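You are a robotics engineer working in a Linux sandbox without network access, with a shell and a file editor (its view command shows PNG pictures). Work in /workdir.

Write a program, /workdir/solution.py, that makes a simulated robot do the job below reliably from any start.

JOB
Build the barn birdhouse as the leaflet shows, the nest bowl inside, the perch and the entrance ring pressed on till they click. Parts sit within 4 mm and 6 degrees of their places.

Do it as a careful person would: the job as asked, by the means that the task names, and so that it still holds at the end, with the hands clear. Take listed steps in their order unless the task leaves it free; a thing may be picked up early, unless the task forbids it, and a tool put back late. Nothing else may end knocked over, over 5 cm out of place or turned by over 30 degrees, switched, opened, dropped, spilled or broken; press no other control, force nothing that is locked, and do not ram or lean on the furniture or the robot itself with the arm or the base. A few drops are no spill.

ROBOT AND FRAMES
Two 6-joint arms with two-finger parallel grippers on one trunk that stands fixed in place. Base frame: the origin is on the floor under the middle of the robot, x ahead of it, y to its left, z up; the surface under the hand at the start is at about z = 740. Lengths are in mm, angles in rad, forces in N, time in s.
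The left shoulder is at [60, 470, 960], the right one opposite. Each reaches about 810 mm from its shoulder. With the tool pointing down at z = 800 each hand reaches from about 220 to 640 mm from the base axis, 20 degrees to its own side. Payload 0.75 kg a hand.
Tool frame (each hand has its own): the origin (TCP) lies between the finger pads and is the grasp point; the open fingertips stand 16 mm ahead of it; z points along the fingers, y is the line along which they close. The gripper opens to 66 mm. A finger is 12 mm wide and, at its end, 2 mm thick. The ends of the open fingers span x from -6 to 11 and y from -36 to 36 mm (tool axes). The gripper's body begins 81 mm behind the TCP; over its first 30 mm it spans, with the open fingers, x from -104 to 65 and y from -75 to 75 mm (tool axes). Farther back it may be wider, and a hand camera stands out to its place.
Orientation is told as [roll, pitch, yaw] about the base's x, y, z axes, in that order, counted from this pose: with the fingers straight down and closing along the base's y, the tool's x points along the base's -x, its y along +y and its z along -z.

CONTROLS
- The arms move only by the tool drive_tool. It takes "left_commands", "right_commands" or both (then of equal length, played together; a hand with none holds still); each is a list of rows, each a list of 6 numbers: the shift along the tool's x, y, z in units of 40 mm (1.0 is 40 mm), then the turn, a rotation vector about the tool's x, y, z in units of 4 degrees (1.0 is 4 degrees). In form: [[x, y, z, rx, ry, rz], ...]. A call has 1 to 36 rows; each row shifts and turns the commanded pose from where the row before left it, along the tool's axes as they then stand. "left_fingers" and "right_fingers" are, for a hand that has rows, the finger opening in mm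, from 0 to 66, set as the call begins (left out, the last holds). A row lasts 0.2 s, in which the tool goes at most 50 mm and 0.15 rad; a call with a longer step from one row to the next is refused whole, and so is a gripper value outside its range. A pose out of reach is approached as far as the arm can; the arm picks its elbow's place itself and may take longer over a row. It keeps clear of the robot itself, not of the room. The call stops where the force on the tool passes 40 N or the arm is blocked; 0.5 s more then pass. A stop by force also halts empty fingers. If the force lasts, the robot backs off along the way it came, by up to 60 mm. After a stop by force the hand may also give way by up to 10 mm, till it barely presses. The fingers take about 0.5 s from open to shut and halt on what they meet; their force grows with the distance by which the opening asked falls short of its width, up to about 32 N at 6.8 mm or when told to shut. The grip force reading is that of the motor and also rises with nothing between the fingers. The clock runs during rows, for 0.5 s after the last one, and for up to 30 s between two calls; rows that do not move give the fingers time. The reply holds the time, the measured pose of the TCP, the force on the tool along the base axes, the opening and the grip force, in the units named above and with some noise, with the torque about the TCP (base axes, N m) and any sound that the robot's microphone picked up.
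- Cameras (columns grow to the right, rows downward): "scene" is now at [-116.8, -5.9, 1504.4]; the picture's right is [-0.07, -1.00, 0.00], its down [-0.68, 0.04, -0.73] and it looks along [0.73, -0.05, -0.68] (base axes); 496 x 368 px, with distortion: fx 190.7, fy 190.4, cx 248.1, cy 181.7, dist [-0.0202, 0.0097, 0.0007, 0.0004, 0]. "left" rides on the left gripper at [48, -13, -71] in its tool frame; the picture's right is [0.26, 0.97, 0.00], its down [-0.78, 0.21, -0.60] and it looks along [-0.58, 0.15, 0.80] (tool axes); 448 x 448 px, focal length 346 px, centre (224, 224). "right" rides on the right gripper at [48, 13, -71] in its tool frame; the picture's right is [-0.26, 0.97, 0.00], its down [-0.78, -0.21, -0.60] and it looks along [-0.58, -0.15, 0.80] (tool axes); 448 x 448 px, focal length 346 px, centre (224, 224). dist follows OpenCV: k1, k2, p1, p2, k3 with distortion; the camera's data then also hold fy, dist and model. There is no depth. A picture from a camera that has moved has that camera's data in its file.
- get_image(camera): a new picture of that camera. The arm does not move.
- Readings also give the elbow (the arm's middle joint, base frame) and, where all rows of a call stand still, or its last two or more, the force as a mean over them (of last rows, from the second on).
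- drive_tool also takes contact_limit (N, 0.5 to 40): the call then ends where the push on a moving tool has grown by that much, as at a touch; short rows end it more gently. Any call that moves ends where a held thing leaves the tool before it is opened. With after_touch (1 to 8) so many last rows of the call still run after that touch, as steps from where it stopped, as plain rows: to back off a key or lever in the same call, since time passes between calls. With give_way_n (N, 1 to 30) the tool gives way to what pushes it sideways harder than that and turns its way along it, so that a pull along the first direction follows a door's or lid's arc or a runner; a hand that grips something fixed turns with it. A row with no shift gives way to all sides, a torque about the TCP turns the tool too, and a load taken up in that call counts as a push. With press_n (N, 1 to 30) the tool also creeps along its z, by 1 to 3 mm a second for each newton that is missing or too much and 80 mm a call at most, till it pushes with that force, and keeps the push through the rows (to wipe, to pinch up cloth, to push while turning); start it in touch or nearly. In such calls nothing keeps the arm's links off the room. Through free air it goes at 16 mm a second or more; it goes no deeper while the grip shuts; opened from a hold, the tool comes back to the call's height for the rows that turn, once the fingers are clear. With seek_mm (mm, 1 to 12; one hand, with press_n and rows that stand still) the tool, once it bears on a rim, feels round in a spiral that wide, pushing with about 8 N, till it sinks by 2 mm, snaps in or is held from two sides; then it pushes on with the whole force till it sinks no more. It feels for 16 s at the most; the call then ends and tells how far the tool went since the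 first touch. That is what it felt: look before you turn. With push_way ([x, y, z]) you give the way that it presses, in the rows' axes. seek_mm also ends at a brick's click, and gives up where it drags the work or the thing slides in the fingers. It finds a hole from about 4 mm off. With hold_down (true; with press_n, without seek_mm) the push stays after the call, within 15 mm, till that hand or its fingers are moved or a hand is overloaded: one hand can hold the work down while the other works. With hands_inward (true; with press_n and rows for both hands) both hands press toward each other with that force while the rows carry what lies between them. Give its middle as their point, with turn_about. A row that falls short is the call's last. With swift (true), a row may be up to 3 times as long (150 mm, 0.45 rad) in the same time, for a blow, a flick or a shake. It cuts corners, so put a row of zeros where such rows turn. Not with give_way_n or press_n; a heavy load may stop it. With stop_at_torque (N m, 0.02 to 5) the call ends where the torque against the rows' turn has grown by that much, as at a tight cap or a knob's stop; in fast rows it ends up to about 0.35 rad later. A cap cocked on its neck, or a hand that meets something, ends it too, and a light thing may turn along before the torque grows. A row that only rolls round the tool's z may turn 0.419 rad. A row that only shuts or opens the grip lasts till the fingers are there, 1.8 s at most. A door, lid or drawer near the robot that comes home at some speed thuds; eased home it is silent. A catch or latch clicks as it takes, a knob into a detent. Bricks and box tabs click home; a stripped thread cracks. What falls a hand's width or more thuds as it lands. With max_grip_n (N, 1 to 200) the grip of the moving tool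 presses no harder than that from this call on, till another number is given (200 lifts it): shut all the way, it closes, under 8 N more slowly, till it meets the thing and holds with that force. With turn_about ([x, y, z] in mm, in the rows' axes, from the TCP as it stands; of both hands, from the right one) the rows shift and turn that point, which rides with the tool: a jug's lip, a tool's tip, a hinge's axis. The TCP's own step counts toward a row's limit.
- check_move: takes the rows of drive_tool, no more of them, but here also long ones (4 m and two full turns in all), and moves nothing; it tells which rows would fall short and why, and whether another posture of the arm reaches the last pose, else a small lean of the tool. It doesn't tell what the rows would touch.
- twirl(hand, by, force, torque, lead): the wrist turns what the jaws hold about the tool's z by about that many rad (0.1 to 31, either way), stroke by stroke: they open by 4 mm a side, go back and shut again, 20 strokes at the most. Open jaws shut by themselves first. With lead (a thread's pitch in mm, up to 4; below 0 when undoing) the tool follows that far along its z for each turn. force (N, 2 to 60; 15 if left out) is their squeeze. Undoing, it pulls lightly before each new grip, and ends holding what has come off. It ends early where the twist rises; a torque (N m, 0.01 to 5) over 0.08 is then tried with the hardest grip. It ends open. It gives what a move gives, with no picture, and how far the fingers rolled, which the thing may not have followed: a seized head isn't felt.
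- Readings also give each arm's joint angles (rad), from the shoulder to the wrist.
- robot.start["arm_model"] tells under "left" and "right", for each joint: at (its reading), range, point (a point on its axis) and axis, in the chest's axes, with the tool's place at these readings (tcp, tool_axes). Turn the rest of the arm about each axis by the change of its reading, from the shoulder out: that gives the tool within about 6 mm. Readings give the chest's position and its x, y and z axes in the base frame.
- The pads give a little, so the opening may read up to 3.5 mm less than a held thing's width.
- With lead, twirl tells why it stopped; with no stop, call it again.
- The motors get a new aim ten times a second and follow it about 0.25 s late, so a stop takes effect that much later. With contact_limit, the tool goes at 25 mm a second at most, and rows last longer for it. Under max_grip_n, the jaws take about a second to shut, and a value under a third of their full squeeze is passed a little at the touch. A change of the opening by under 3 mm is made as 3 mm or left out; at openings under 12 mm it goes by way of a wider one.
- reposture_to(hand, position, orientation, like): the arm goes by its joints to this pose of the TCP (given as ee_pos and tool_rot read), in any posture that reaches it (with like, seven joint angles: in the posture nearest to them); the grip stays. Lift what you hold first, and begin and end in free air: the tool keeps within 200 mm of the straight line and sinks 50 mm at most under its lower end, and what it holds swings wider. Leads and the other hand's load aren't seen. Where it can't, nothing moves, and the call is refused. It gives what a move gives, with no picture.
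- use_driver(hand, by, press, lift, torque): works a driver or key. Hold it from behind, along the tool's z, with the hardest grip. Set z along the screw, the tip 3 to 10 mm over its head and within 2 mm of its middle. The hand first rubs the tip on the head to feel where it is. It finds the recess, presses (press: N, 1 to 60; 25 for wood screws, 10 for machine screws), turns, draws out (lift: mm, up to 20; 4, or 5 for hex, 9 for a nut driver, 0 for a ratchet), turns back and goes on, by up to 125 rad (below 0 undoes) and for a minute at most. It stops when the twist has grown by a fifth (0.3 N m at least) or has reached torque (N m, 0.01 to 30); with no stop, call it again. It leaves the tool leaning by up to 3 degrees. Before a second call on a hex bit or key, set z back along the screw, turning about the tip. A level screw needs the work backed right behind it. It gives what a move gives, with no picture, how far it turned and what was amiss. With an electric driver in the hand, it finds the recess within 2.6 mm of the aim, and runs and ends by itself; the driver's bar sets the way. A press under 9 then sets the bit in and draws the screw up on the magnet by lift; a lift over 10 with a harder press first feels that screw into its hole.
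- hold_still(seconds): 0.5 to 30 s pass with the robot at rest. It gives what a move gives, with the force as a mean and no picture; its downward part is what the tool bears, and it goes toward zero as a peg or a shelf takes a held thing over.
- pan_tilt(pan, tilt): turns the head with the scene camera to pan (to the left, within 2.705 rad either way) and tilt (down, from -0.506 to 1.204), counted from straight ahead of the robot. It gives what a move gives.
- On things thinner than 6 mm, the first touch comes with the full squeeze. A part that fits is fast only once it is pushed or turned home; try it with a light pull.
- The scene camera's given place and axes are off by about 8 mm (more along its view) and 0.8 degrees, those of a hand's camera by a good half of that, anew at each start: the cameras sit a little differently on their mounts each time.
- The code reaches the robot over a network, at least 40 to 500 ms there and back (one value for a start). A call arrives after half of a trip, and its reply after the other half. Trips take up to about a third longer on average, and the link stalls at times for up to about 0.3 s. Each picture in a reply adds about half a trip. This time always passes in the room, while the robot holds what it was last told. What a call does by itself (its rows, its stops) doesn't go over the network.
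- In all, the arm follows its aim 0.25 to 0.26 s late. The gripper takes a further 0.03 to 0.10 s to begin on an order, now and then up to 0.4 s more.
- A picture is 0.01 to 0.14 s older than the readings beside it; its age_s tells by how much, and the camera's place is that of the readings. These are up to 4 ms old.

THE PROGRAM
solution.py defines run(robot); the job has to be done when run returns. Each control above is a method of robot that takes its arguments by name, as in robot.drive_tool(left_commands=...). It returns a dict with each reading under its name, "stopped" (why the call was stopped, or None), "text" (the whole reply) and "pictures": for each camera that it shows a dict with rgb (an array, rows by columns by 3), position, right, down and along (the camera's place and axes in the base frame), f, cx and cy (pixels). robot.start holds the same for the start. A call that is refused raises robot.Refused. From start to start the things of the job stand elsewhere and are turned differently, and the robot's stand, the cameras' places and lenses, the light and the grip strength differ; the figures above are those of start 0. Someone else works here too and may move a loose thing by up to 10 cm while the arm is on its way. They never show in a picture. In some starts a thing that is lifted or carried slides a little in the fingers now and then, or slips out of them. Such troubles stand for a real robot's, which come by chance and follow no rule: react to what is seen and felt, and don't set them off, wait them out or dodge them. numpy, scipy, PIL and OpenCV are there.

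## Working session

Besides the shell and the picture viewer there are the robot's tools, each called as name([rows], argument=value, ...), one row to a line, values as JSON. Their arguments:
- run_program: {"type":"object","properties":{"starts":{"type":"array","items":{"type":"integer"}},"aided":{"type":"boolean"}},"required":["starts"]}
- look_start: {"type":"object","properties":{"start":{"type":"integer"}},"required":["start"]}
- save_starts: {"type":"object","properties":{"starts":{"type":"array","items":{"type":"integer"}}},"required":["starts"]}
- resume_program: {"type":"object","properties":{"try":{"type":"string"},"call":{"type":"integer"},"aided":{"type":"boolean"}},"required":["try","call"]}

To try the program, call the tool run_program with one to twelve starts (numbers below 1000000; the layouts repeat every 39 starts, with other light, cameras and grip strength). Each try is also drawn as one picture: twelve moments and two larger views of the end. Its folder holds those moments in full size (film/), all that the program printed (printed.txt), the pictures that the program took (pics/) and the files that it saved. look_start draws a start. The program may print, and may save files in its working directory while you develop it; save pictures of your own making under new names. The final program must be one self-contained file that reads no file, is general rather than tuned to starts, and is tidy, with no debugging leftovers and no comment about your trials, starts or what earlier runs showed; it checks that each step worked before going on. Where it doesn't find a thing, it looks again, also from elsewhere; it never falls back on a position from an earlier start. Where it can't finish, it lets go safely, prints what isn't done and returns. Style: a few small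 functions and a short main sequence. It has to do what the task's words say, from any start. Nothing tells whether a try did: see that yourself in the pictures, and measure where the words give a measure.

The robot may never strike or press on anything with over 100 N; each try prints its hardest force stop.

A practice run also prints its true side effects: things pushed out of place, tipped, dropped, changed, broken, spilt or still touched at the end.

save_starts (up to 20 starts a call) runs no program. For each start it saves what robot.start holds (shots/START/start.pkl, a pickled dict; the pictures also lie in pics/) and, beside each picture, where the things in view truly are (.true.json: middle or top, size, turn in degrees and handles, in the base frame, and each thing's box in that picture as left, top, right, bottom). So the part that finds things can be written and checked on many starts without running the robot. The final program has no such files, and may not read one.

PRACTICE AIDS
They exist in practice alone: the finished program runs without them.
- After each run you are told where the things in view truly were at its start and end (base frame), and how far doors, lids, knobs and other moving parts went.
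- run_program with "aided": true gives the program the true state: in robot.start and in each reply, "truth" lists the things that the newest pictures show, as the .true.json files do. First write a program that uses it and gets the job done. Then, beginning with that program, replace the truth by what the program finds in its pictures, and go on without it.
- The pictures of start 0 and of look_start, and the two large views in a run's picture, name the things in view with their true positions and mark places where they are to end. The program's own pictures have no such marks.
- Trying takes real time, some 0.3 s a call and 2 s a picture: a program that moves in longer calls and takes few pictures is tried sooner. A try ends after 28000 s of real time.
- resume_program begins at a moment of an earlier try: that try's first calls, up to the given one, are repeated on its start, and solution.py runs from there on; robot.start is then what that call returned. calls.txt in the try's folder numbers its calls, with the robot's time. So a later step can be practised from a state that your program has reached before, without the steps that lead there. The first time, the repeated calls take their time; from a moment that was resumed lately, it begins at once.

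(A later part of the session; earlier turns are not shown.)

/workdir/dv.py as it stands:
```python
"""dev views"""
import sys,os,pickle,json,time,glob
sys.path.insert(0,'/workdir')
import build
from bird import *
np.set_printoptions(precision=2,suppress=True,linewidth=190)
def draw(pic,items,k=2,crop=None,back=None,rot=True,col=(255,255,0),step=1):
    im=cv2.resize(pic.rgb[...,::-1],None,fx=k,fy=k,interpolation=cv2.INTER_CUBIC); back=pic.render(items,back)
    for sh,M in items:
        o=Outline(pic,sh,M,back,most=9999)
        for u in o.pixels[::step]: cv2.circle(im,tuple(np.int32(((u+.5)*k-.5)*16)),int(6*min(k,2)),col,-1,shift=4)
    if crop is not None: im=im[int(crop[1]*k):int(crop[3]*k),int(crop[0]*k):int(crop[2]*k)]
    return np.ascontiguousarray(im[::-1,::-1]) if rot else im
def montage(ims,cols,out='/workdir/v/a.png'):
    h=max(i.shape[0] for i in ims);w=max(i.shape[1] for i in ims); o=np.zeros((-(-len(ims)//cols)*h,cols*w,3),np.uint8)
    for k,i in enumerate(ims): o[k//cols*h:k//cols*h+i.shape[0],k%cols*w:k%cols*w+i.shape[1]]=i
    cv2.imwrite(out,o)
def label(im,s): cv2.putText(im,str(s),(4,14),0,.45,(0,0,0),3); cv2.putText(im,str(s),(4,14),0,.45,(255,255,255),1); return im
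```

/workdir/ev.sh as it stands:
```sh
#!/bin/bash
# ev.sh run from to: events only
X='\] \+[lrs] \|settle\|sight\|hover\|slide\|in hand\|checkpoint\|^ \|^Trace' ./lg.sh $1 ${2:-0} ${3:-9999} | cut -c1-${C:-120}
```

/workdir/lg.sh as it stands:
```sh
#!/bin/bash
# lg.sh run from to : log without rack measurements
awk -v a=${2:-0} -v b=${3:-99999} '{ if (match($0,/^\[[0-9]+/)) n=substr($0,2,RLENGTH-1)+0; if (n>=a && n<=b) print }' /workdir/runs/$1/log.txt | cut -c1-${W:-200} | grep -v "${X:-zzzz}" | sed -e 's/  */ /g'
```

```bash
cd /workdir && cat src/sa_build.py
```

```text
# ---------------------------------------------------------------- handling the parts

class Handler(Scout):
    """Picks parts up, carries them and puts them down."""

    def __init__(self, robot):
        super().__init__(robot)
        self.places, self.snapped, self.oriented = {}, set(), set()

    def behold(self, hand, name, scale=1):
        self.eyes.take(hand)
        self.world.slacken(name, scale)
        return self.eyes.measure(name)

    def seize(self, name, move):
        """Closes the fingers on a part."""
        world, hand, arm, part = self.world, move.hand, self.arms[move.hand], move.part

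        def tool(back):
            return world.pose(name) @ move.grasp @ shift(0, 0, -back)
        world.blocked.append(tool(0))
        arm.travel(backward(hand, tool(BACK_OFF)), part.opening)
        world.blocked.pop()
        for back in (26, 17) if name == "floor" else (20, 0):
            if not self.behold(hand, name, .7):
                raise Lost(name)
            arm.glide(tool(back), 7)
        arm.settle(tool(back), 1)
        if back:
            arm.glide(tool(0), 4)
            log('      entered', to_twist(inv(tool(0)) @ arm.tool()) * [1, 1, 1, 57, 57, 57])
        if (inv(tool(0)) @ arm.tool())[2, 3] < (-5.5 if back else -3.5) or gap(tool(0), arm.tool())[0] > 7:
            world.blocked.append(tool(0))
            arm.let_go(part.opening)
            raise Trouble(f"the way to the {name} is blocked")
        width = arm.grip(0)
        log('gripped', name, width, to_twist(inv(tool(0)) @ arm.tool()) * [1, 1, 1, 57, 57, 57])
        if abs(width - part.width + 1) > 5:
            arm.let_go(part.opening)
            raise Trouble(f"the fingers missed the {name}")
        self.move, self.source = move, world.pose(name, "board")
        askew = to_twist(shift(-PAD) @ inv(tool(0)) @ arm.tool() @ shift(PAD)) * [1, 0, 1, 0, 1, 0]
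        world.put(name, hand, inv(move.grasp @ about(PAD, to_pose(askew))), spread(.8, .8))
        arm.load, arm.unladen = name, arm.sag
        self.eyes.fallen.discard(name)

    def pick(self, name, move):
        world, hand, arm, part = self.world, move.hand, self.arms[move.hand], move.part
        out = (world.pose("floor") @ part.mouth)[:3, 2] if world.parent[name] == "floor" else Z
        self.arms[OTHER[hand]].park()
        self.seize(name, move)
        if name == "floor":
            arm.sag = arm.sag + LADEN
            arm.follow(skid(world, hand, arm.carried()), free=False)
            log('skid', arm.joints())
        arm.glide(shift(out * part.lift) @ arm.tool(), 5, free=False)
        self.check_hold(hand, name, 2)
        log('in hand', name, world.opening[hand], to_twist(shift(-PAD) @ world.pose(name, hand) @ move.grasp @ shift(PAD)) * [1, 1, 1, 57, 57, 57])

    def pass_on(self, name, site):
        """Gives a part that was picked up as it lay to the other hand."""
        (joints, move), giver, opening = passing(self.world, name, site), self.arms[self.move.hand], self.move.part.opening
        self.arms[move.hand].park()
        giver.travel(joints)
        self.check_hold(giver.hand, name, 2)
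        self.seize(name, move)
        self.source = RACKED.get(name, shift(-100, 200 * np.sign(SHOULDER[move.hand][1]), 0))
        giver.let_go(opening)
        giver.park()
        self.check_hold(move.hand, name, 2)

    def check_hold(self, hand, name, scale=1):
        if self.world.opening[hand] < 3 or not self.behold(hand, name, scale):
            raise Lost(name)

    def let_go(self, hand, name):
        self.arms[hand].let_go(self.move.part.opening - 4 * (name == "floor"))

    def lower(self, hand, name, frame, look=True):
        """Stands the held part at a pose."""
        arm, above = self.arms[hand], 7 + 12 * (name in RACKED)

        def tool(height):
            return shift(0, 0, height) @ frame @ inv(self.world.pose(name, hand))
        arm.travel(backward(hand, tool(PARTS[name].lift)))
        if look:
            self.check_hold(hand, name)
        arm.glide(tool(above), 7)
        arm.settle(tool(above), 2)
        arm.glide(tool(-5 if name == "floor" else -3), 2, free=False)

    def regrip(self, hand, name):
        """Stands a part that has slid in the fingers where it came from, and takes hold of it anew."""
        world, arm = self.world, self.arms[hand]
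        if name in LOOSE:
            return self.set_down(hand, name, world.pose("board") @ self.source)
        self.lower(hand, name, world.pose("board") @ self.source)
        self.check_hold(hand, name, 2)
        tool = world.pose(name) @ self.move.grasp
        arm.grip(PARTS[name].width + 8)
        arm.glide(tool, 3)
        arm.settle(tool, 1.5)
        arm.grip(0)
        world.put(name, hand, inv(self.move.grasp), spread(1.5, 1.5))
        arm.glide(shift(Z * PARTS[name].lift) @ arm.tool(), 5, free=False)
        self.check_hold(hand, name, 2)

    def set_down(self, hand, name, frame):
        world = self.world
        self.lower(hand, name, frame)
        log('set down', to_twist(inv(frame) @ world.pose(name)) * [1, 1, 1, 57, 57, 57])
        reached = world.pose(name)
        if reached[2, 3] > frame[2, 3] + 8:
            self.arms[hand].glide(shift(0, 0, 30) @ self.arms[hand].tool(), 5)
            raise Trouble(f"something lies where the {name} is to stand")
        yaw = np.degrees(to_twist(reached @ inv(frame))[5])
        self.eyes.rest(name, shift(reached[:2, 3], frame[2, 3]) @ spin(Z, yaw) @ pose(frame[:3, :3]), 2.5, 2.5)
        self.let_go(hand, name)
        if not self.behold(hand, name):
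            raise Lost(name)

    def shift_aside(self, name, site):
        """Moves a loose part to where it is better taken. False if there is no such move."""
        move, frame = relay(self.world, name, site) or (None, None)
        if move:
            log('relay', name, move.hand, move.ease, frame[:3, 3])
            self.pick(name, move)
            self.set_down(move.hand, name, frame)
        return bool(move)

    def drag(self, hand, grasp, way):
        """Slides the board over the table by one of its racks."""
        world, arm = self.world, self.arms[hand]

        def tool(back):
            return world.pose("board") @ grasp @ shift(0, 0, -back)
        self.arms[OTHER[hand]].park()
        arm.travel(backward(hand, tool(BACK_OFF)), RACK_OPENING)
        self.eyes.take(hand)
        self.eyes.measure_all(world.known())
        arm.glide(tool(0), 7)
        arm.settle(tool(0), 1.5)
        if abs(arm.grip(0) - 24) < 4:
            point = carry(arm.tool(), PAD)
            with contextlib.suppress(Trouble):
                arm.haul(way)
            self.follow_board(point, (carry(arm.tool(), PAD) - point) * [1, 1, 0])
        arm.let_go(RACK_OPENING)
        self.locate_board(hand)

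    def follow_board(self, point, moved):
        """Notes that a point of the board has moved; pulled off its middle, the board turns as well."""
        board = self.world.pose("board")
        lever = (point - board[:3, 3]) * [1, 1, 0]
        yaw = np.degrees(np.cross(lever, moved)[2] / (lever @ lever + 230 ** 2))
        log('board moved', moved, yaw)
        move = adjoint(inv(board) @ shift(point))
        cover = move @ spread((3, 3, .2), (.1, .1, 2)) @ move.T
        self.world.put("board", None, shift(moved) @ about(point, spin(Z, yaw)) @ board, cover)

    def locate_board(self, hand):
        """Measures the board anew by the house and by what else stands on it."""
        point = self.world.pose("floor")[:3, 3]
        for slant in (1, .3, 2):
            wish = unit(unit((point - SHOULDER[hand]) * [1, 1, 0]) * slant - Z)
            if self.watch(hand, point, 280, wish, ignore=SHAPES) and (self.eyes.measure("floor") or self.eyes.spot("floor")):
                self.eyes.measure_all(self.world.known())
                return log('board', to_twist(self.world.pose('board')) * [1, 1, 1, 57, 57, 57])
        raise Trouble("the floor is not to be seen")

    def splay(self):
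        """How much farther apart the gables' tops are than their feet."""
        return np.subtract(*[carry(self.world.pose(name, "floor"), Z * NOTCH)[1] for name in GABLES]) - 108

    def square_up(self):
        """Leans both gables against the walls with a fingertip each, as the beam's friction keeps them splayed."""
        world, touches = self.world, {}

        def tool(hand, depth):
            touch, inward = touches[hand]
            return world.pose("floor") @ shift(inward * depth) @ touch
        for arm in self.arms.values():
            arm.park()
        for hand, name in zip(HANDS, GABLES):
            touches[hand] = nudging(world, hand, name)
            self.arms[hand].travel(backward(hand, tool(hand, -40)), 0)
            self.eyes.take(hand)
            self.eyes.measure_all(["floor", name])
            self.arms[hand].glide(tool(hand, -9), 8)
            self.arms[hand].settle(tool(hand, -9), 1)
        for hand, arm in self.arms.items():
            arm.follow(backward(hand, [tool(hand, depth) for depth in np.linspace(-8, 2, 8)]), free=False)
            log('nudge', hand, to_twist(inv(world.pose('floor', None)) @ arm.tool() @ inv(touches[hand][0]))[:3], (world.pose(hand, 'floor') - touches[hand][0])[:3, 3])
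        for hand, arm in self.arms.items():
            arm.glide(tool(hand, -40), 8)
        for name in [*GABLES, "beam"]:
            world.put(name, "floor", self.places[name], world.slack(name) * 2)

    def clinch(self, name, hand, fitting=None):
        """Squeezes the perch or the ring home, with one finger behind the gable. True at its snap."""
        arm, (opening, width), grasp = self.arms[hand], PINCHES[name][2:], pinching(self.world, name, hand)
        clear, reached, heard = (148 - grasp[2, 3]) / -grasp[2, 2], opening, ""

        def tool(back):
            return self.world.pose("floor") @ grasp @ shift(0, 0, -back)
        arm.travel(backward(hand, tool(clear)), opening)
        if not self.behold(hand, "floor") | self.eyes.measure("front gable"):
            raise Lost("floor")
        with contextlib.suppress(Trouble):
            arm.glide(tool(3), 7)
            arm.settle(tool(3), 1.2)
            arm.glide(tool(0), 1.5, free=False)
            if norm((inv(tool(0)) @ arm.tool())[:3, 3] * [1, .6, .7]) < 4:
                reached, heard = arm.grip(width - 12), arm.heard
                log('clinch', hand, grasp[:3, 2], reached, heard, arm.reply[hand + '_gripper_force'], to_twist(inv(tool(0)) @ arm.tool()) * [1, 1, 1, 57, 57, 57])
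            if fitting and abs(reached - width) < 3 and not SNAP.search(heard):
                heard = fitting.rock(tool(0)[:3, 2])
        if SNAP.search(heard):
            self.snapped.add(name)
        else:
            self.world.blocked.append(tool(0))
        arm.grip(opening)
        arm.glide(tool(clear), 8)
        self.world.slacken("floor", 2)
        if reached < width - 5 and name not in self.snapped:
            raise Lost(name)
        return name in self.snapped


SNAP = re.compile("snap|click")
PECKS = [(0, 0), (0, 0), (0, .6), (0, -.6), (.6, 0), (-.6, 0), (0, 1.2), (0, -1.2)]
# For parts that go in by one edge first: the sides that edge may be on, and stations (mm to that side, mm up, tilt).
INTO_SLOT = [(-2, 2, 10), (-2, -3, 10), (2, -3.5, 10), (2, -4, 0), (.6, -7, 0)]
HOOKS = {"flower gable": ([Y], INTO_SLOT), "front gable": ([-Y], INTO_SLOT),
         "beam": ([X, -X], [(-3, 2, 18), (-3, -4, 18), (1.8, -4, 18), (1.8, -4, 0), (.6, -7, 0)]),
         "ring": ([Y], [(2, 1, 8), (2, -2.5, 8), (-1.5, -3, 8), (-1.2, -4, 2), (-.5, -5.5, 1)])}


class Fitting:
    """Brings a held part to its place. Motions are told in the mouth's frame, from where the part begins to enter."""

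    def __init__(self, builder, name):
        self.builder, self.world, self.name, self.part = builder, builder.world, name, PARTS[name]
        self.hand, self.place = builder.move.hand, self.part.place @ builder.move.turn
        self.arm, self.cameras, self.hosts = builder.arms[self.hand], [self.hand], HOSTS.get(name, ["floor"])
        self.tip = inv(self.place) @ self.part.mouth @ shift(0, 0, -self.part.depth)
        self.hold = self.world.pose(name, self.hand) @ self.tip
        self.weights = np.r_[1, 1, .3, np.maximum(self.part.half[::-1] * .5, 12), max(self.part.half.max() * .8, 12)]

    def mouth(self):
        """The mouth's pose, as the parts that form it really stand."""
        frames = [self.world.pose(host) @ inv(self.builder.places[host]) for host in self.hosts]
        if len(frames) == 1:
            return frames[0] @ self.part.mouth
        ends = [carry(frame, self.part.mouth[:3, 3] + Y * y) for frame, y in zip(frames, (54, -54))]
        return pose((self.world.pose("floor") @ self.part.mouth)[:3, :3], np.mean(ends, 0))

    def tool(self, motion):
        return self.mouth() @ motion @ inv(self.hold)

    def reached(self):
        return inv(self.mouth()) @ self.world.pose(self.name) @ self.tip

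    def sunk(self):
        """How deep the part is in, at its highest corner."""
        corners = carry(self.reached(), level(rect(*self.part.half * 1.6), 0))
        return 0 if norm(corners.mean(0)[:2]) > 3 else -corners[:, 2].max()

    def report(self, tag):
        log(tag, to_twist(self.reached()) * [1, 1, 1, 57, 57, 57], round(self.sunk(), 1))

    def sight(self):
        """Measures the part and the house with the cameras that are on them."""
        world, eyes, seen, beside = self.world, self.builder.eyes, set(), set()
        bearing = list(dict.fromkeys(["floor", *self.hosts]))
        others = [name for name in self.builder.places if name not in [*bearing, self.name, "bowl"]]
        for name in [*bearing, *others, self.name]:
            world.slacken(name, .6 if name == "floor" else 1)
        for hand in self.cameras:
            eyes.take(hand)
            seen |= {name for name in bearing if eyes.measure(name, far=name not in seen)}
            beside |= set(eyes.measure_all(others))
            seen |= {name for name in [self.name] if eyes.measure(name, far=name not in seen)}
        self.report('sight')
        if self.name not in seen:
            raise Lost(self.name)
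        if not seen & set(bearing) and len(beside) < 2:
            raise Lost("floor")

    def hover(self, motion, within):
        self.hold = self.world.pose(self.name, self.hand) @ self.tip
        self.arm.glide(self.tool(shift(0, 0, 4) @ motion), 4)
        self.arm.settle(self.tool(motion), within, self.hold, self.weights)
        self.report('hover')

    def slide(self, motions, short=False):
        tools = np.array([self.tool(motion) for motion in motions])
        self.arm.follow(self.arm.supple(tools, self.hold, self.weights, short), free=False)
        self.report('slide')
        self.sight()

    def approach(self):
        other, point = OTHER[self.hand], carry(self.mouth(), (0, 0, 14))
        aside = np.sign(self.part.mouth[1, 3]) * (self.name in GABLES)
        self.arm.travel(backward(self.hand, self.tool(shift(0, aside * 14, 24))))
< truncated lines 307-321 >
...= Room(self.world, self.hand, [self.name]).clearance(joints, self.part.width)[0]
        log('hampered?', round(slid, 1), round(clear, 1), round(leeway(joints), 2))
        return slid > 16 or slid > 4 and (clear < -1 or leeway(joints) < -.05)

    def circling(self, radius, z):
        """A rubbing motion. On the roof it keeps across the ridge, as the gables would tilt along it."""
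        angles, twist = np.linspace(0, 4 * np.pi, 20), radius / max(self.part.half.max(), 25)
        sizes = np.minimum(angles / np.pi, 1) * np.minimum(4 - angles / np.pi, 1)
        return [shift(radius * size * np.cos(angle), radius * size * np.sin(angle) * (self.name not in ROOF), z)
                @ spin(Z, np.degrees(twist * size * np.sin(angle * 1.5)) * .7) for angle, size in zip(angles, sizes)]

    def hook(self):
        """Tilts one edge into the mouth, draws it against the rim and swings the part on. False if there is no room."""
        (sides, stations), options = HOOKS[self.name], []
        rows = np.vstack([np.linspace(first, second, 4, False) for first, second in zip(stations, stations[1:])])
        room = Room(self.world, self.hand, SHAPES)
        for side in sides:
            edge = side * (self.part.half @ np.abs(side[:2]))
            motions = [shift(side * mm + Z * z) @ about(edge, spin(np.cross(Z, side), tilt)) for mm, z, tilt in rows]
            joints = backward(self.hand, [self.tool(motion) for motion in motions])
            options.append((min(leeway(joints).min() * 100 + 4, room.clearance(joints, 20).min() - 6), side[0], motions))
        value, _, motions = max(options)
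        log('hook', [round(option[0], 1) for option in options])
        if value > 0:
            self.hover(motions[0], .8)
            self.slide(motions[1:])
        return value > 0

    def enter(self):
        """Gets the part's end into its mouth: by hooking it, by straight tries a little apart, and by feeling round."""
        for attempt, aim in enumerate(PECKS):
            self.sight()
            if not (self.name in HOOKS and (attempt % 2 == 0 or self.name == "ring") and self.hook()):
                self.hover(shift(aim, 1.8), .5)
                self.slide([shift(aim, z) for z in np.linspace(1, -3.5, 6)], short=True)
            for radius in (1.3, 2.3)[:attempt // 3 if self.name in (*GABLES, *ROOF, "perch") else attempt + 1]:
                if self.sunk() < 1.4:
                    self.slide(self.circling(radius, -3.5))
            if self.sunk() >= 1.4:
                return
            self.arm.glide(self.tool(shift(0, 0, 6)), 3)
        raise Trouble(f"the {self.name} does not go in")

    def seat(self):
        """Slides the part home, or as far as it goes before its snap."""
        depth = self.part.depth - 2 * (self.name in PINCHES)
        for radius, beyond in ((0, 1), (1, 2), (1.8, 4), (2.5, 6)):
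            if self.sunk() > depth - (2.4 if self.name in ROOF else radius * .9 if self.name == "perch" else 1.6):
                return
            zs = np.linspace(min(self.reached()[2, 3], -3.5), -depth - beyond, 8)
            self.slide([shift(0, 0, z) for z in zs] + (self.circling(radius, zs[-1]) if radius else []))
            if self.sunk() < .5:
                break
        if self.sunk() < depth / 2:
            raise Trouble(f"the {self.name} sticks")

    def rock(self, way):
        """Presses in the rim that lies along a way, while the other hand squeezes the near one. Gives what is heard."""
        far, self.arm.heard = unit(way @ self.mouth()[:3, :3] * [1, 1, 0]), ""
        for push, tilt in ((3, 2), (6, 4), (10, 4), (0, 0)):
            if tilt == 0 or not SNAP.search(self.arm.heard):
                motion = shift(0, 0, -self.part.depth - push) @ about(-24 * far, spin(np.cross(Z, far), tilt))
                self.arm.glide(self.tool(motion), 3, free=False)
                log('rock', push, tilt, self.arm.heard, self.world.opening, to_twist(self.reached()) * [1, 1, 1, 57, 57, 57])
        return self.arm.heard

    def straighten(self):
        """Draws a leaning roof back over the floor's middle by the part that sits on it."""
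        for gain in (1, 1.5, 2):
            lean = (self.world.pose(self.name, "floor") - self.place)[1, 3]
            log('lean', round(lean, 1), [round((self.world.pose(g, 'floor') @ shift(0, 0, 125))[1, 3], 1) for g in GABLES])
            if abs(lean) < 1.5:
                return
            self.slide([shift(0, -lean * gain * share, -self.part.depth) for share in (.3, .6, 1)])

    def release(self):
        offset = to_twist(inv(self.place) @ self.world.pose(self.name, "floor"))
        self.world.put(self.name, "floor", self.place, spread(1.5, 1.5), offset * .7)
        self.builder.places[self.name] = self.place
        self.builder.let_go(self.hand, self.name)
        self.sight()


class Builder(Handler):
    """Works through the leaflet, taking up each part from the state that it is in."""

    def site(self):
        """Where the floor is, or is to go: near enough for both arms, the path toward the right one."""
        if "floor" in self.places:
            return self.world.pose("floor")
        board = self.world.pose("board")
        return shift(carry(board, (-98, 12 - board[1, 3], 26)))

    def in_the_way(self, name):
        world, site = self.world, self.site()
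        plot = inv([site @ shift(0, -10, 0)]), np.array([[80, 90, 100]])
        near = distances(carry(world.pose(name), HULLS[name]), plot).min()
        return near < 12 or near < 60 and mounting(world, name, site).ease < 2

    def misplaced(self, name):
        if name == "floor" or name in self.snapped:
            return False
        part, frame = PARTS[name], self.world.pose(name, "floor")
        middle = shift(SHAPES[name].boxes[0].mean(0))
        mm, degrees = min([gap(frame @ like @ middle, part.place @ middle) for like in part.alike], key=lambda miss: miss[1])
        if len(part.alike) > 4:
            degrees = np.degrees(np.arccos(np.clip(frame[:3, 2] @ part.place[:3, 2], -1, 1)))
        log('off', name, round(mm, 1), round(degrees, 1))
        return (mm > 4.7 or degrees > 8) if name in PINCHES else (mm > 3.2 or degrees > 5)

    def at_the_brink(self, name):
        return carry(self.world.pose(name, "board"), HULLS[name])[:, 0].min() < -168

    def clear_of(self, hinders):
        """Moves one loose part that hinders aside. True if none does."""
        for name in SMALL:
            if name in self.world.parent and name not in self.places and hinders(name):
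                if not self.shift_aside(name, self.site()):
                    raise Trouble(f"the {name} is in the way")
                return False
        return True

    def racks(self, side):
        """The empty racks on one side of the board, or else all of them."""
        names = [name for name in RACKED if RACKED[name][1, 3] * side > 0]
        return [name for name in names if name in self.places] or names

    def drawn(self, side):
        """How far one side of the board has come from where it was."""
        return carry(self.world.pose("board"), Y * side * 220) - carry(self.home, Y * side * 220)

    def draw_nearer(self, name, mm):
        """Works toward drawing the board nearer on a part's side. False if it can come no nearer."""
        side = np.sign(self.world.pose(name, "board")[1, 3])
        helps = self.world.parent[name] == "board" and norm(self.drawn(side)) < 70
        hold = helps and handle(self.world, self.racks(side), -X * mm)
        if hold and self.clear_of(self.at_the_brink):
            self.drag(*hold, -X * mm)
        return bool(hold)

    def fetch(self, name):
        """Picks a part up, or first moves it or the board to where it is better taken."""
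        toppled = name in TOPPLED and self.world.pose(name)[2, 2] < .9
        if name in ("perch", "hat") and name not in self.oriented and not toppled:
            self.orient_hat() if name == "hat" else self.orient_perch()
            self.oriented.add(name)
        move = mounting(self.world, name, self.site())
        log('plan', name, move.hand, round(move.ease, 1), 'z', move.grasp[:3, 2])
        if name in LOOSE and move.ease <= 1 and self.shift_aside(name, self.site()):
            return
        if toppled and move.ease <= 1:
            move = raising(self.world, name)
            log('raising', name, move.hand, round(move.ease, 1), 'z', (self.world.pose(name) @ move.grasp)[:3, 2])
        if move.ease < (-.5 if name in LOOSE else 1.5) and self.draw_nearer(name, 50 if move.ease < -10 else 28):
            return
        if move.ease < -1.5:
            raise Trouble(f"the {name} is out of reach")
        self.pick(name, move)

    def return_board(self):
        """Pushes the board back if it was drawn far."""
        for _ in range(4):
            side = max((1, -1), key=lambda side: norm(self.drawn(side)))
            way = -self.drawn(side) * [1, 1, 0]
            hold = norm(way) > 36 and handle(self.world, self.racks(side), way)
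            if not hold:
                break
            self.drag(*hold, way)
        if norm(self.drawn(0)) > 45:
            raise Trouble("the board is not back in its place")

    def fit(self, name):
        if name == "floor":
            self.set_down(self.move.hand, name, self.site())
            self.places[name] = EYE
            return
        fitting = self.f = Fitting(self, name)
        fitting.approach()
        if fitting.hampered():
            fitting.arm.glide(fitting.tool(shift(0, 0, 24)), 4)
            self.arms[OTHER[fitting.hand]].park()
            return self.regrip(fitting.hand, name)
        try:
            fitting.enter()
            fitting.seat()
            if name == "ring" and not any(self.clinch(name, OTHER[fitting.hand], fitting) for _ in range(3)):
                raise Trouble("the ring did not click")
        except Trouble:
            fitting.arm.glide(fitting.tool(shift(0, 0, 24)), 4)
            raise
        if name in ROOF:
            fitting.straighten()
        fitting.release()
        log('splay', name == "beam" and self.splay())
        if name == "beam" and self.splay() > 1.3:
            self.square_up()

    def advance(self, name):
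        """Takes the next step with a part. True once it is in place."""
        world = self.world
        if name not in world.parent:
            raise Lost(name)
        elif world.parent[name] in HANDS:
            self.fit(name) if self.move.part is PARTS[name] else self.pass_on(name, self.site())
        elif name not in self.places:
            if name != "floor" or self.clear_of(self.in_the_way):
                self.fetch(name)
        elif self.misplaced(name):
            del self.places[name]
        elif name in PINCHES and name not in self.snapped:
            self.arms["left"].park()
            if not self.clinch(name, "right"):
                raise Trouble(f"the {name} did not click")
            world.put(name, "floor", self.places[name], spread(1, 1))
        else:
            return True
        return False

    def refind(self, name):
        """Looks for a lost part: in the fingers, where it last was, and then all over the board."""
        world, holder = self.world, self.world.parent.get(name)
        if holder in HANDS:
            if world.opening[holder] > 3 and self.regard(OTHER[holder], name):
                return
            with contextlib.suppress(Trouble):
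                if world.opening[holder] > 3:
                    self.lower(holder, name, world.pose("board") @ self.source, look=False)
            with contextlib.suppress(Trouble):
                self.let_go(holder, name)
        if holder in (*HANDS, "floor"):
            self.eyes.fallen.add(name)
        if name == "floor":
            hand = self.nearer(world.pose(name)[:3, 3])
            with contextlib.suppress(Trouble):
                return self.locate_board(hand)
            self.overview([name])
            return self.locate_board(hand)
        last = [world.pose(name)[:3, 3]] if name in world.parent else []
        world.forget(name)
        self.oriented.discard(name)
        place = self.places.pop(name, PARTS[name].place)
        if last and norm(last[0] - (self.site() @ place)[:3, 3]) < 40 and self.inspect(name, "floor", place):
            self.places[name] = place
        else:
            self.sweep([name], [np.r_[point[:2], BOARD + 15] for point in last])

    def recover(self, name, trouble, afresh):
        """Finds what is lost, or starts afresh with a held part that makes no headway."""
        if isinstance(trouble, Lost):
            self.refind(trouble.name)
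        elif afresh and self.world.parent[name] in HANDS and self.move.part is PARTS[name]:
            self.oriented.discard(name)
            self.arms[OTHER[self.move.hand]].park()
            self.regrip(self.move.hand, name)
            if name in LOOSE:
                self.sweep(SMALL, [self.site()[:3, 3]])

    def mount(self, name):
        troubles = 0
        for _ in range(30):
            try:
                if self.advance(name):
                    return
            except Trouble as trouble:
                print(f"{name}: {trouble}")
                log('TROUBLE', trouble)
                troubles += 1
                if troubles > 5:
                    raise
                with contextlib.suppress(Trouble):
                    self.recover(name, trouble, troubles % 2 == 0)
        raise Trouble(f"the {name} does not get to its place")

    def review(self):
        """Looks the house over from both sides. Gives the parts that are not in place."""
        seen = {"floor", "bowl"}
        for hand in HANDS:
            self.arms[OTHER[hand]].park()
            point = carry(self.world.pose("floor"), (0, 0, 110))
            if self.watch(hand, point, 260, unit(point - SHOULDER[hand]), ignore=self.places):
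                for name in self.places:
                    self.world.slacken(name)
                seen |= {name for name in self.places if name != "bowl" and self.eyes.measure(name, far=name not in seen)}
        log('review', seen)
        return [name for name in PARTS if name not in self.places or self.misplaced(name)]

    def retire(self):
        """Puts back what a hand still holds, and the board, and takes both hands away."""
        regardless = contextlib.suppress(Trouble, self.robot.Refused)
        for hand, arm in self.arms.items():
            with regardless:
                if arm.load:
                    arm.glide(shift(0, 0, 30) @ arm.tool())
                    self.set_down(hand, arm.load, self.world.pose("board") @ self.source)
            with regardless:
                if arm.load:
                    self.let_go(hand, arm.load)
        with regardless:
            if self.home is not None:
                self.return_board()
        for arm in self.arms.values():
            with regardless:
                arm.park()
```

```bash
cd /workdir && X='\] \+[lrs] \|settle\|checkpoint' ./lg.sh 041_start291 600 800 | cut -c1-130 | head -90; ./ev.sh 041_start291 900 1030
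```

```text
[600 1440s] sight [-0.75 -0.33 -2.8 -0.59 -1.54 0.03] 2.1
[601 1446s] slide [ 0.91 0.19 -10.56 -0.43 -0.73 -0.04] 10.1
[603 1446s] sight [-0.61 0.6 -9.61 -0.04 -0.56 -0.01] 9.5
[603 1446s] lean 0.8 [np.float64(53.8), np.float64(-53.7)]
[607 1453s] sight [ -1.19 0.09 -11.75 -0.2 0.62 0.03] 11.5
[607 1453s] splay False
[607 1453s] off second panel 1.2 0.7
[607 1453s] plan cupola left 9.8 z [ 0.34 -0. -0.94]
[616 1482s] gripped cupola 27.3 [-1.14 -0.16 -0.51 0.42 -0.09 -0.16]
[618 1485s] in hand cupola 27.3 [ 1.39 -0.3 0.58 0.13 1.47 0.18]
[623 1501s] sight [-0.24 4.35 24.91 1.54 -0.96 -0.04] 0
[625 1508s] hover [ 0.96 0.6 6.37 0.24 -0.06 -0.01] -6.4
[625 1508s] hampered? 1.0 11.3 0.54
[627 1508s] sight [-0.01 0.36 6.91 0.07 -0.47 -0.37] -6.9
[631 1518s] hover [ 0.38 0.24 0.93 -0.31 -0.11 0.29] -1.0
[632 1520s] slide [ 0.47 0.67 -2.56 -0.44 -0.39 -0.09] 2.5
[634 1520s] sight [-0.14 1.02 -4.09 0.14 -0.55 -0.19] 4.0
[635 1526s] slide [ -0.02 0.13 -10.85 -0.02 -0.11 -0.23] 10.8
[637 1526s] sight [ 0.37 0.35 -10.34 -0.26 -0.27 0.32] 10.3
[637 1526s] lean 1.4 [np.float64(54.1), np.float64(-54.4)]
[641 1534s] sight [ 0.43 0.39 -10.46 0.41 -0.45 0.11] 10.4
[641 1534s] splay False
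[641 1534s] off cupola 1.4 0.9
[644 1544s] spot score hat 0
[646 1548s] spot score hat 0.6
[646 1548s] orient hat 3.7163582 3.6362467
[646 1548s] plan hat left 10.3 z [-0.57 0. -0.82]
[654 1568s] gripped hat 25.5 [ 0.5 -0.32 1.55 -0.07 0.22 0.35]
[656 1571s] in hand hat 25.5 [-0.63 -0.3 -1.52 0.16 -0.81 -0.18]
[660 1584s] sight [ 3.93 1.34 28.06 -0.51 -0.41 -0.13] 0
[662 1590s] hover [ 1.36 0.24 7.13 -0.22 -0.38 -0.03] -7.2
[662 1590s] hampered? 1.8 9.0 0.56
[664 1590s] sight [ 1.49 0.4 6.67 -0.19 -0.66 0.15] -6.7
[670 1604s] hover [-0.32 0.13 1.99 0.1 0.08 0. ] -2.0
[671 1607s] slide [-0.22 -0.04 -2.29 0.01 0.07 -0.04] 2.3
[673 1607s] sight [-0.13 0.19 -2.26 -0.25 0.25 -0.34] 2.2
[674 1612s] slide [-0.27 0.8 -6.39 -0.29 0.26 0.09] 6.3
[676 1612s] sight [-0.25 0.49 -6.18 0.03 0.01 0.01] 6.2
[676 1612s] lean 0.8 [np.float64(54.9), np.float64(-54.4)]
[680 1619s] sight [-0.16 0.54 -7.11 -0.75 0.54 0.65] 7.0
[680 1619s] splay False
[680 1619s] off hat 0.8 0.6
[680 1619s] plan vane right 10.1 z [-0. -0.71 -0.71]
[692 1652s] gripped vane 47.6 [-0.61 0.13 -0.49 0.12 -0.19 0.07]
[694 1655s] in hand vane 47.6 [0.14 0.11 0.52 0.58 1.09 0.63]
[699 1674s] sight [-0.09 -2.41 19.04 -0.86 0.66 -0.22] -19.1
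[701 1681s] hover [ 0.92 -0.88 6.54 -0.17 -0.08 0.01] -6.5
[701 1681s] hampered? 1.0 28.5 0.57
[703 1681s] sight [ 0.81 -0.19 6.5 -0.07 -0.06 -0.06] -6.5
[709 1696s] hover [-0. -0.47 1.91 0.08 -0.3 0.12] -1.9
[710 1698s] slide [ 0.8 1.62 0.2 0.84 -0.55 -0.45] -0.3
[712 1698s] sight [ 0.43 1.08 0.56 1.19 -0.17 -0.13] -0.6
[715 1703s] sight [-1.8 0.38 5.59 -0.13 0.37 0.36] -5.6
[720 1715s] hover [-0.38 0.09 2.3 0.14 0.02 -0.03] -2.3
[721 1717s] slide [ 0.25 2.47 -0.1 1.03 -0.14 -0.34] 0.0
[723 1717s] sight [-0.15 -0.06 0.32 0.12 0.17 -0.04] -0.3
[726 1722s] sight [-1.75 0.4 3.14 -1.43 0.31 0.5 ] -3.2
[728 1729s] hover [-0.18 0.56 1.23 -0.53 0.29 0.35] -1.3
[729 1731s] slide [-0.86 3.18 -0.12 0.45 0.34 0.17] 0
[731 1731s] sight [-0.4 0.61 0.56 0.23 0.37 0.37] -0.6
[734 1736s] sight [-0.97 0.5 2.11 -1.58 -0.18 0.03] -2.2
[737 1745s] hover [ 0.19 -0.29 2.35 0.12 -0.11 0.1 ] -2.4
[738 1747s] slide [-0.51 1.5 0.59 0.82 -0.26 0.05] -0.7
[740 1747s] sight [-1.38 0.3 0.49 0.62 -0.47 0.33] -0.6
[741 1756s] slide [-0.6 0.38 0.59 0.32 -0.14 0.01] -0.6
[743 1756s] sight [-1.06 0.75 0.42 -0.09 0.05 -0.41] -0.4
[746 1760s] sight [ 0.23 -1.25 6.76 -0.96 0.24 -0.17] -6.8
[750 1771s] hover [ 0.48 -0.52 1.39 0.03 -0.24 -0.07] -1.4
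[751 1773s] slide [ 0.98 2.14 0.26 1.01 -0.18 -0.83] -0.3
[753 1773s] sight [ 0.53 0.56 0.55 0.55 -0.2 -0.69] -0.6
[754 1782s] slide [ 0.19 0.21 1.02 -0.14 -0.33 -0. ] -1.1
[756 1782s] sight [ 0.34 2.22 0.32 -0.6 0.05 -0.17] -0.4
[759 1787s] sight [-0.55 -0.2 4.05 -0.94 0.15 -0.03] -4.1
[762 1795s] hover [-0.32 -0.24 0.59 0.21 -0.21 -0.04] -0.6
[763 1798s] slide [-0.48 1.79 0.4 0.78 -0.29 -0.31] -0.5
[765 1798s] sight [-0.97 -0.13 0.36 0.62 0.27 0.18] -0.4
[766 1806s] slide [-0.62 -0.11 0.88 0.17 0.05 0.15] -0.9
[768 1806s] sight [-1.18 0.95 0.65 -0.84 0.11 0.04] -0.7
[771 1811s] sight [-1.54 -1.28 4.93 -1.3 -0.07 0.07] -5.0
[776 1823s] hover [ 0.33 1.25 1.75 0.32 -0.51 -0.53] -1.8
[777 1826s] slide [-0.43 1.65 0.41 1.08 -0.58 -0.95] -0.5
[779 1826s] sight [-0.67 1.31 0.66 0.94 -0.26 -0.74] -0.7
[780 1834s] slide [ 0.05 -0.06 0.94 0.17 -0.18 0.11] -1.0
[782 1834s] sight [-0.45 0.02 0.32 0.18 -0.32 0.14] -0.4
[783 1842s] slide [-0.32 0.91 0.7 0.1 0.15 -0.05] -0.7
[785 1842s] sight [-0.43 1.72 0.77 -0. 0.23 0.09] -0.8
[788 1847s] sight [ 0.63 0.66 4.4 -0.33 0.48 0.21] -4.5
[790 1854s] hover [-0.06 -1.55 2.63 -0.06 0.23 0.26] -2.7
[791 1856s] slide [ 0.29 0.68 0.06 0.64 -0.12 -0.44] -0.1
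[793 1856s] sight [-0.01 -0.91 0.48 0.54 0.41 -0.21] -0.5
[901 2076s] TROUBLE the vane does not go in
[920 2136s] TROUBLE the vane is not where it was
[925 2150s] spot score vane 0.15
[927 2159s] spot score vane 0.53
[927 2159s] plan vane right -16.2 z [-0. -0.5 -0.87]
[927 2159s] raising vane right 2.8 z [ 0.04 0.01 -1. ]
[934 2182s] gripped vane 10.9 [ 0.77 0.08 0.27 0.1 0.41 -0.11]
[936 2185s] TROUBLE the vane is not where it was
[944 2202s] spot score vane 0.53
[944 2202s] plan vane right -16.2 z [-0. -0.5 -0.87]
[944 2202s] raising vane right 3.1 z [ 0.05 0.01 -1. ]
[951 2224s] gripped vane 10.9 [ 0.21 -0.36 0.79 -0.12 0.03 0.25]
[953 2226s] TROUBLE the vane is not where it was
[961 2244s] spot score vane 0.56
[961 2244s] plan vane right -16.2 z [-0. -0.5 -0.87]
[961 2244s] raising vane right 0.2 z [ 0.08 0.01 -1. ]
[961 2244s] handle (np.float64(14.0), 38, 'right')
[966 2263s] haul [-28. 0. 0.] [0. 0. 0.] [1.2, -0.6, 1.1]
[967 2266s] haul [-17.18 1.36 0.13] [-16. 0. 0.] [16.2, -1.9, -5.6]
[968 2268s] haul [-0.53 2.5 -0.16] [-31.95 1.26 0.12] [18.1, -2.5, -7.9]
[968 2268s] board moved [-27.26 -2.51 0. ] -3.344185628645108
[972 2278s] board [ 437.32 -124.23 746.5 0.15 -0.01 -1.42]
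[972 2278s] plan vane right -11.6 z [-0. -0.71 -0.71]
[972 2278s] raising vane right 0.3 z [ 0.08 0.01 -1. ]
[972 2278s] handle (np.float64(14.0), 86, 'right')
[978 2297s] haul [-28. 0. 0.] [0. 0. 0.] [0.2, 0.1, -0.4]
[979 2299s] haul [-17.04 2.4 -0.03] [-16. 0. 0.] [20.7, -1.4, -4.9]
[980 2302s] haul [-2.06 3.73 -0.27] [-31.84 2.23 -0.03] [20.2, -3.8, -5.4]
[980 2302s] board moved [-25.65 -3.77 0. ] -3.015681754153837
[984 2313s] board [ 421.32 -123.91 746.4 0.12 -0.05 -3.61]
[984 2313s] plan vane right -1.2 z [-0. -0.71 -0.71]
[984 2313s] raising vane right 0.4 z [ 0.08 0. -1. ]
[984 2313s] handle (np.float64(14.0), 86, 'right')
[989 2329s] haul [-28. 0. 0.] [0. 0. 0.] [0.3, -1.3, 2.9]
[990 2332s] haul [-17.3 1.96 -0.27] [-16. 0. 0.] [19.7, -2.9, -5.3]
[991 2334s] haul [-1.1 3.35 -0.17] [-31.9 1.8 -0.24] [19.6, -3.5, -6.3]
[991 2334s] board moved [-26.61 -3.41 0. ] -3.13617072564561
[995 2345s] board [ 405.44 -123.25 746.52 0.14 -0.06 -5.68]
[995 2345s] plan vane right -1.6 z [-0. -0.62 -0.79]
[995 2345s] raising vane right 0.4 z [ 0.08 0. -1. ]
[1003 2362s] gripped vane 10.9 [-0.94 -0.35 0.08 -0.19 -0.03 -0.48]
[1005 2365s] TROUBLE the vane is not where it was
[1005 2365s] Traceback (most recent call last):
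bird.Lost: the vane is not where it was

[1011 2378s] set down [ 0.14 0.58 -1.05 0.16 0.25 0. ]
[1014 2382s] handle (np.float64(14.0), 38, 'right')
[1020 2396s] haul [73.39 -2.52 0. ] [0. 0. 0.] [-1.2, -2.4, 4.1]
[1021 2398s] haul [62.92 -3.58 0.54] [15.99 -0.55 0. ] [-18.5, -0.1, 9.4]
[1022 2400s] haul [52.82 -4.12 1.15] [31.96 -1.46 0.14] [-28.3, -0.5, 15.9]
[1023 2402s] haul [32.47 -3.98 1.23] [47.91 -2.7 0.49] [-18.7, 1.0, 7.4]
[1024 2404s] haul [18.15 -4.21 1.52] [63.78 -4.65 1.09] [-18.9, 3.0, 6.2]
[1025 2407s] haul [ 3.64 -3.81 1.45] [79.32 -8.25 2.39] [-20.4, 3.9, 4.2]
[1025 2407s] board moved [69.28 1.31 -0. ] 8.509983296057356
[1029 2418s] board [ 450.76 -125.99 746.05 0.06 -0.12 0.01]
```

```bash
cd /workdir && python lk.py 041_start291 711@hat 712@hat 733@hat 734@hat c=2
```

```text
(no output)
```

```bash
cd /workdir && cat src/s9_scout.py; grep -h "orient hat" runs/03[4-9]*/log.txt runs/04*/log.txt | awk '{print $5,$6}' | awk '{a=$1;b=$2; if(a<b){t=a;a=b;b=t}; printf "%.2f/%.2f ", a,b}'
```

```text
# ---------------------------------------------------------------- finding the parts

SMALL = ("beam", "bowl", "hat", "ring", "cupola", "perch")
SWEEPS = [(-60, -290), (-60, 290), (-80, 150), (-80, -100), (110, -90), (110, 60), (90, 330), (-150, 380),
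          (-150, -380), (60, -380), (170, 250)]


class Scout:
    """Moves the hand cameras about to calibrate the arms and to find things."""

    def __init__(self, robot):
        self.robot, self.world, self.home = robot, World(), None
        self.arms = {hand: Arm(robot, self.world, hand) for hand in HANDS}
        self.eyes = Eyes(robot, self.world)

    def post(self, hand, point, distance, wish, unlike=(), ignore=()):
        """Turns a hand's camera on a point. False where the arm can't get a view."""
        for joints in itertools.islice(vantages(self.world, hand, point, distance, wish, unlike, ignore), 3):
            with contextlib.suppress(Trouble):
                self.arms[hand].travel(joints, OPEN)
                return True
        return False

    def watch(self, hand, *view, **options):
        if self.post(hand, *view, **options):
            self.eyes.take(hand)
            return True
        return False

    def nearer(self, point):
        """The hand on a point's side, or else the empty one; the other arm is parked."""
        hand = min(HANDS, key=lambda hand: (bool(self.arms[hand].load), norm(point - SHOULDER[hand])))
        self.arms[OTHER[hand]].park()
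        return hand

    def overview(self, names):
        """Finds large things with the head's camera."""
        for arm in self.arms.values():
            arm.park()
        for pan, tilt in ((0, .9), (-.25, .8), (.25, 1)):
            self.robot.pan_tilt(pan=pan, tilt=tilt)
            self.eyes.take("scene")
            if all(self.eyes.spot(name) for name in names):
                return
        raise Trouble(f"the {' or the '.join(names)} is not in sight")

    def calibrate(self, hand):
        """Views the floor from unlike postures, which tells the arm's errors."""
        used = []
        self.arms[OTHER[hand]].park()
        for distance in (300, 250, 280, 230, 250):
            if self.watch(hand, self.world.pose("floor")[:3, 3], distance, -Z * .4, used):
                used.append(self.world.joints(hand))
                if self.eyes.measure("floor", far=False) or self.eyes.spot("floor"):
                    self.eyes.measure_all([name for name in self.world.known() if name != "floor"])
                    for name in self.missing(SMALL) * (len(used) > 2):
                        self.eyes.spot(name)

    def missing(self, names):
        return [name for name in names if name not in self.world.parent]

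    def sweep(self, names, first=()):
        """Looks over the board place by place, and then closer at what was glimpsed, till these things are found."""
        glimpsed, tried, board = [], [], self.world.pose("board")
        for point in [*first, *carry(board, level(SWEEPS, 15))]:
            if self.missing(names) and self.watch(self.nearer(point), point, 290, -Z, ignore=SHAPES):
                self.eyes.measure_all(self.world.known())
                for name in [name for name in self.missing(names) if not self.eyes.spot(name)]:
                    glimpsed += self.eyes.glimpses(name)
        glimpsed.sort(key=lambda glimpse: (np.abs(carry(inv(board), glimpse[1])[:2]) > [170, 400]).any())
        while glimpsed and len(tried) < 14:
            name, point = glimpsed.pop(0)
            again = sum(norm(point - other) < 40 for other in tried)
            if self.missing([name]) and again < 3:
                tried.append(point)
                hand, size = self.nearer(point), np.ptp(HULLS[name], axis=0).max()
                wish = -Z + (0, unit(point - SHOULDER[hand]), X * .6)[again]
                if self.watch(hand, point, 160 + size, wish) and not self.eyes.spot(name):
                    glimpsed += self.eyes.glimpses(name)

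    def regard(self, hand, name):
        """Measures a part that the other hand holds. True if it is seen."""
        frame = self.world.pose(name) @ shift(SHAPES[name].boxes[0].mean(0))
        for wish in (frame[:3, 1], -frame[:3, 1], -Z):
            if self.watch(hand, frame[:3, 3], 220, wish, ignore=[name]):
                self.world.slacken(name, 2)
                if self.eyes.measure(name):
                    return True
        return False

    def inspect(self, name, parent, frame):
        """Looks for a thing at a given seat, from one side after another. True if it is there."""
        point = carry(self.world.pose(parent) @ frame, SHAPES[name].boxes[0].mean(0))
        for wish in (X - Z, Y - Z, -Y - Z):
            self.world.put(name, parent, frame, spread(1.5, 1.5))
            if self.watch(self.nearer(point), point, 230, wish * .6, ignore=[name]) and self.eyes.measure(name):
                return True
        self.world.forget(name)
        return False

    def close_up(self, name, wish):
        """Measures a loose part from near by. Gives how far the camera is toward its z, 0 if it isn't seen."""
        point = self.world.pose(name)[:3, 3]
        if self.watch(self.nearer(point), point, 150, wish * 2, ignore=[name]):
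            if self.eyes.measure(name) or self.eyes.spot(name):
                return unit(self.world.pose(self.eyes.eye, name)[:3, 3])[2]
        return 0

    def orient_hat(self):
        """Tells which way the hat's slot runs, by its dark."""
        if not any(self.close_up("hat", wish - Z) > .45 for wish in (0, X * .4, Y * .4)):
            raise Lost("hat")
        along, across = [self.eyes.brightness("hat", level(np.outer([-5, 5], way), 23.5)) for way in np.eye(2)]
        log('orient hat', along, across)
        self.eyes.rest("hat", self.world.pose("hat") @ (EYE if along < across else CROSSWISE), 1, 2)

    def orient_perch(self):
        """Tells which end of the perch has the dark socket."""
        axis, socket = self.world.pose("perch")[:3, 2], np.zeros(3)
        for wish in (axis - Z * .6, -axis - Z * .6, axis - Z, -axis - Z):
            toward = self.close_up("perch", wish)
            if abs(toward) > .45:
                inner, rim = np.array([[self.eyes.brightness("perch", level(circle(radius), z))
                                        for z in np.linspace(15, 21, 13) * np.sign(toward)] for radius in (2.4, 3.9)])
                socket += ((rim - inner).max() - .26) * np.sign(toward) * self.world.pose("perch")[:3, 2]
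                log('orient perch', toward, (rim - inner).max(), socket)
            if norm(socket) > .4:
                break
        if not socket.any():
            raise Lost("perch")
        frame = self.world.pose("perch")
        self.eyes.rest("perch", frame @ (EYE if socket @ frame[:3, 2] < 0 else spin(X, 180)), 1, 2)

    def survey(self):
        self.overview(["board", "floor"])
        for name, frame in RACKED.items():
            self.world.put(name, "board", frame, spread(.8, 1))
        for hand in HANDS:
            self.calibrate(hand)
        self.sweep(SMALL)
        self.home = self.world.pose("board")
4.48/3.46 4.67/3.56 4.44/2.98 4.09/3.20 4.75/3.38 4.82/3.86 4.78/3.38 4.65/3.64 4.58/3.14 4.49/3.66 4.59/3.29 4.68/3.54 4.66/2.99 4.70/3.52 4.80/3.55 4.18/2.69 4.70/3.35 4.63/3.03 4.83/3.48 4.62/3.52 4.42/3.41 4.77/3.40 4.69/3.56 4.90/3.53 4.56/3.44 4.15/2.99 4.75/3.34 4.75/2.80 4.48/2.91 4.78/3.46 4.80/3.76 4.00/2.50 4.72/3.30 4.46/3.07 4.81/3.61 4.68/3.28 4.70/2.97 4.76/3.49 4.78/3.39 4.58/3.25 4.34/2.91 4.64/2.90 3.72/3.64 4.59/3.38 
```

```bash
cd /workdir && X='zzzz' ./lg.sh 041_start291 641 657 | cut -c1-150; python lk.py 041_start291 644 646 646@hat 'c=3'
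```

```text
[641 1534s] l floor: NO q0.00 f0.00 n6 s0.0 d0.0/0.0
[641 1534s] l beam: ok q0.56 f0.77 n161 s0.7 d0.2/0.1
[641 1534s] l far wall: NO q0.00 f0.00 n0 s0.0 d0.0/0.0
[641 1534s] l near wall: NO q0.00 f0.00 n0 s0.0 d0.0/0.0
[641 1534s] l flower gable: ok q0.61 f0.53 n77 s0.7 d0.1/0.1
[641 1534s] l front gable: NO q0.48 f0.53 n18 s1.0 d0.2/0.1
[641 1534s] l first panel: ok q0.64 f0.88 n131 s1.5 d0.4/0.2
[641 1534s] l second panel: ok q0.82 f0.87 n174 s0.5 d0.1/0.0
[641 1534s] l cupola: ok q0.87 f0.87 n103 s2.4 d1.2/0.2
[641 1534s] sight [ 0.43 0.39 -10.46 0.41 -0.45 0.11] 10.4
[641 1534s] splay False
[641 1534s] off cupola 1.4 0.9
[641 1534s] == checkpoint cupola
[644 1544s] l hat: NO q0.01 f0.01 n243 s0.3 d0.1/0.1
[644 1544s] spot score hat 0
[646 1548s] l hat: NO q0.02 f0.01 n230 s0.6 d3.9/1.6
[646 1548s] spot score hat 0.6
[646 1548s] l spot hat: [668. 242. 742.] yaw 77 (0.6s)
[646 1548s] orient hat 3.7163582 3.6362467
[646 1548s] plan hat left 10.3 z [-0.57 0. -0.82]
[648 1557s] l hat: ok q0.75 f0.62 n216 s1.4 d1.1/0.5
[650 1560s] l hat: ok q0.62 f0.52 n206 s0.6 d0.2/0.2
[652 1564s] settle 1 [-0.43 0.93 -0.51 -0.13 0. -0.11] 3.3
[653 1566s] settle 1 [ 0.3 0.04 -1.23 -0.25 -0.28 -0.26] 6.2
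[654 1568s] gripped hat 25.5 [ 0.5 -0.32 1.55 -0.07 0.22 0.35]
[656 1571s] l hat: ok q0.43 f0.42 n183 s0.4 d0.5/0.7
[656 1571s] in hand hat 25.5 [-0.63 -0.3 -1.52 0.16 -0.81 -0.18]
```

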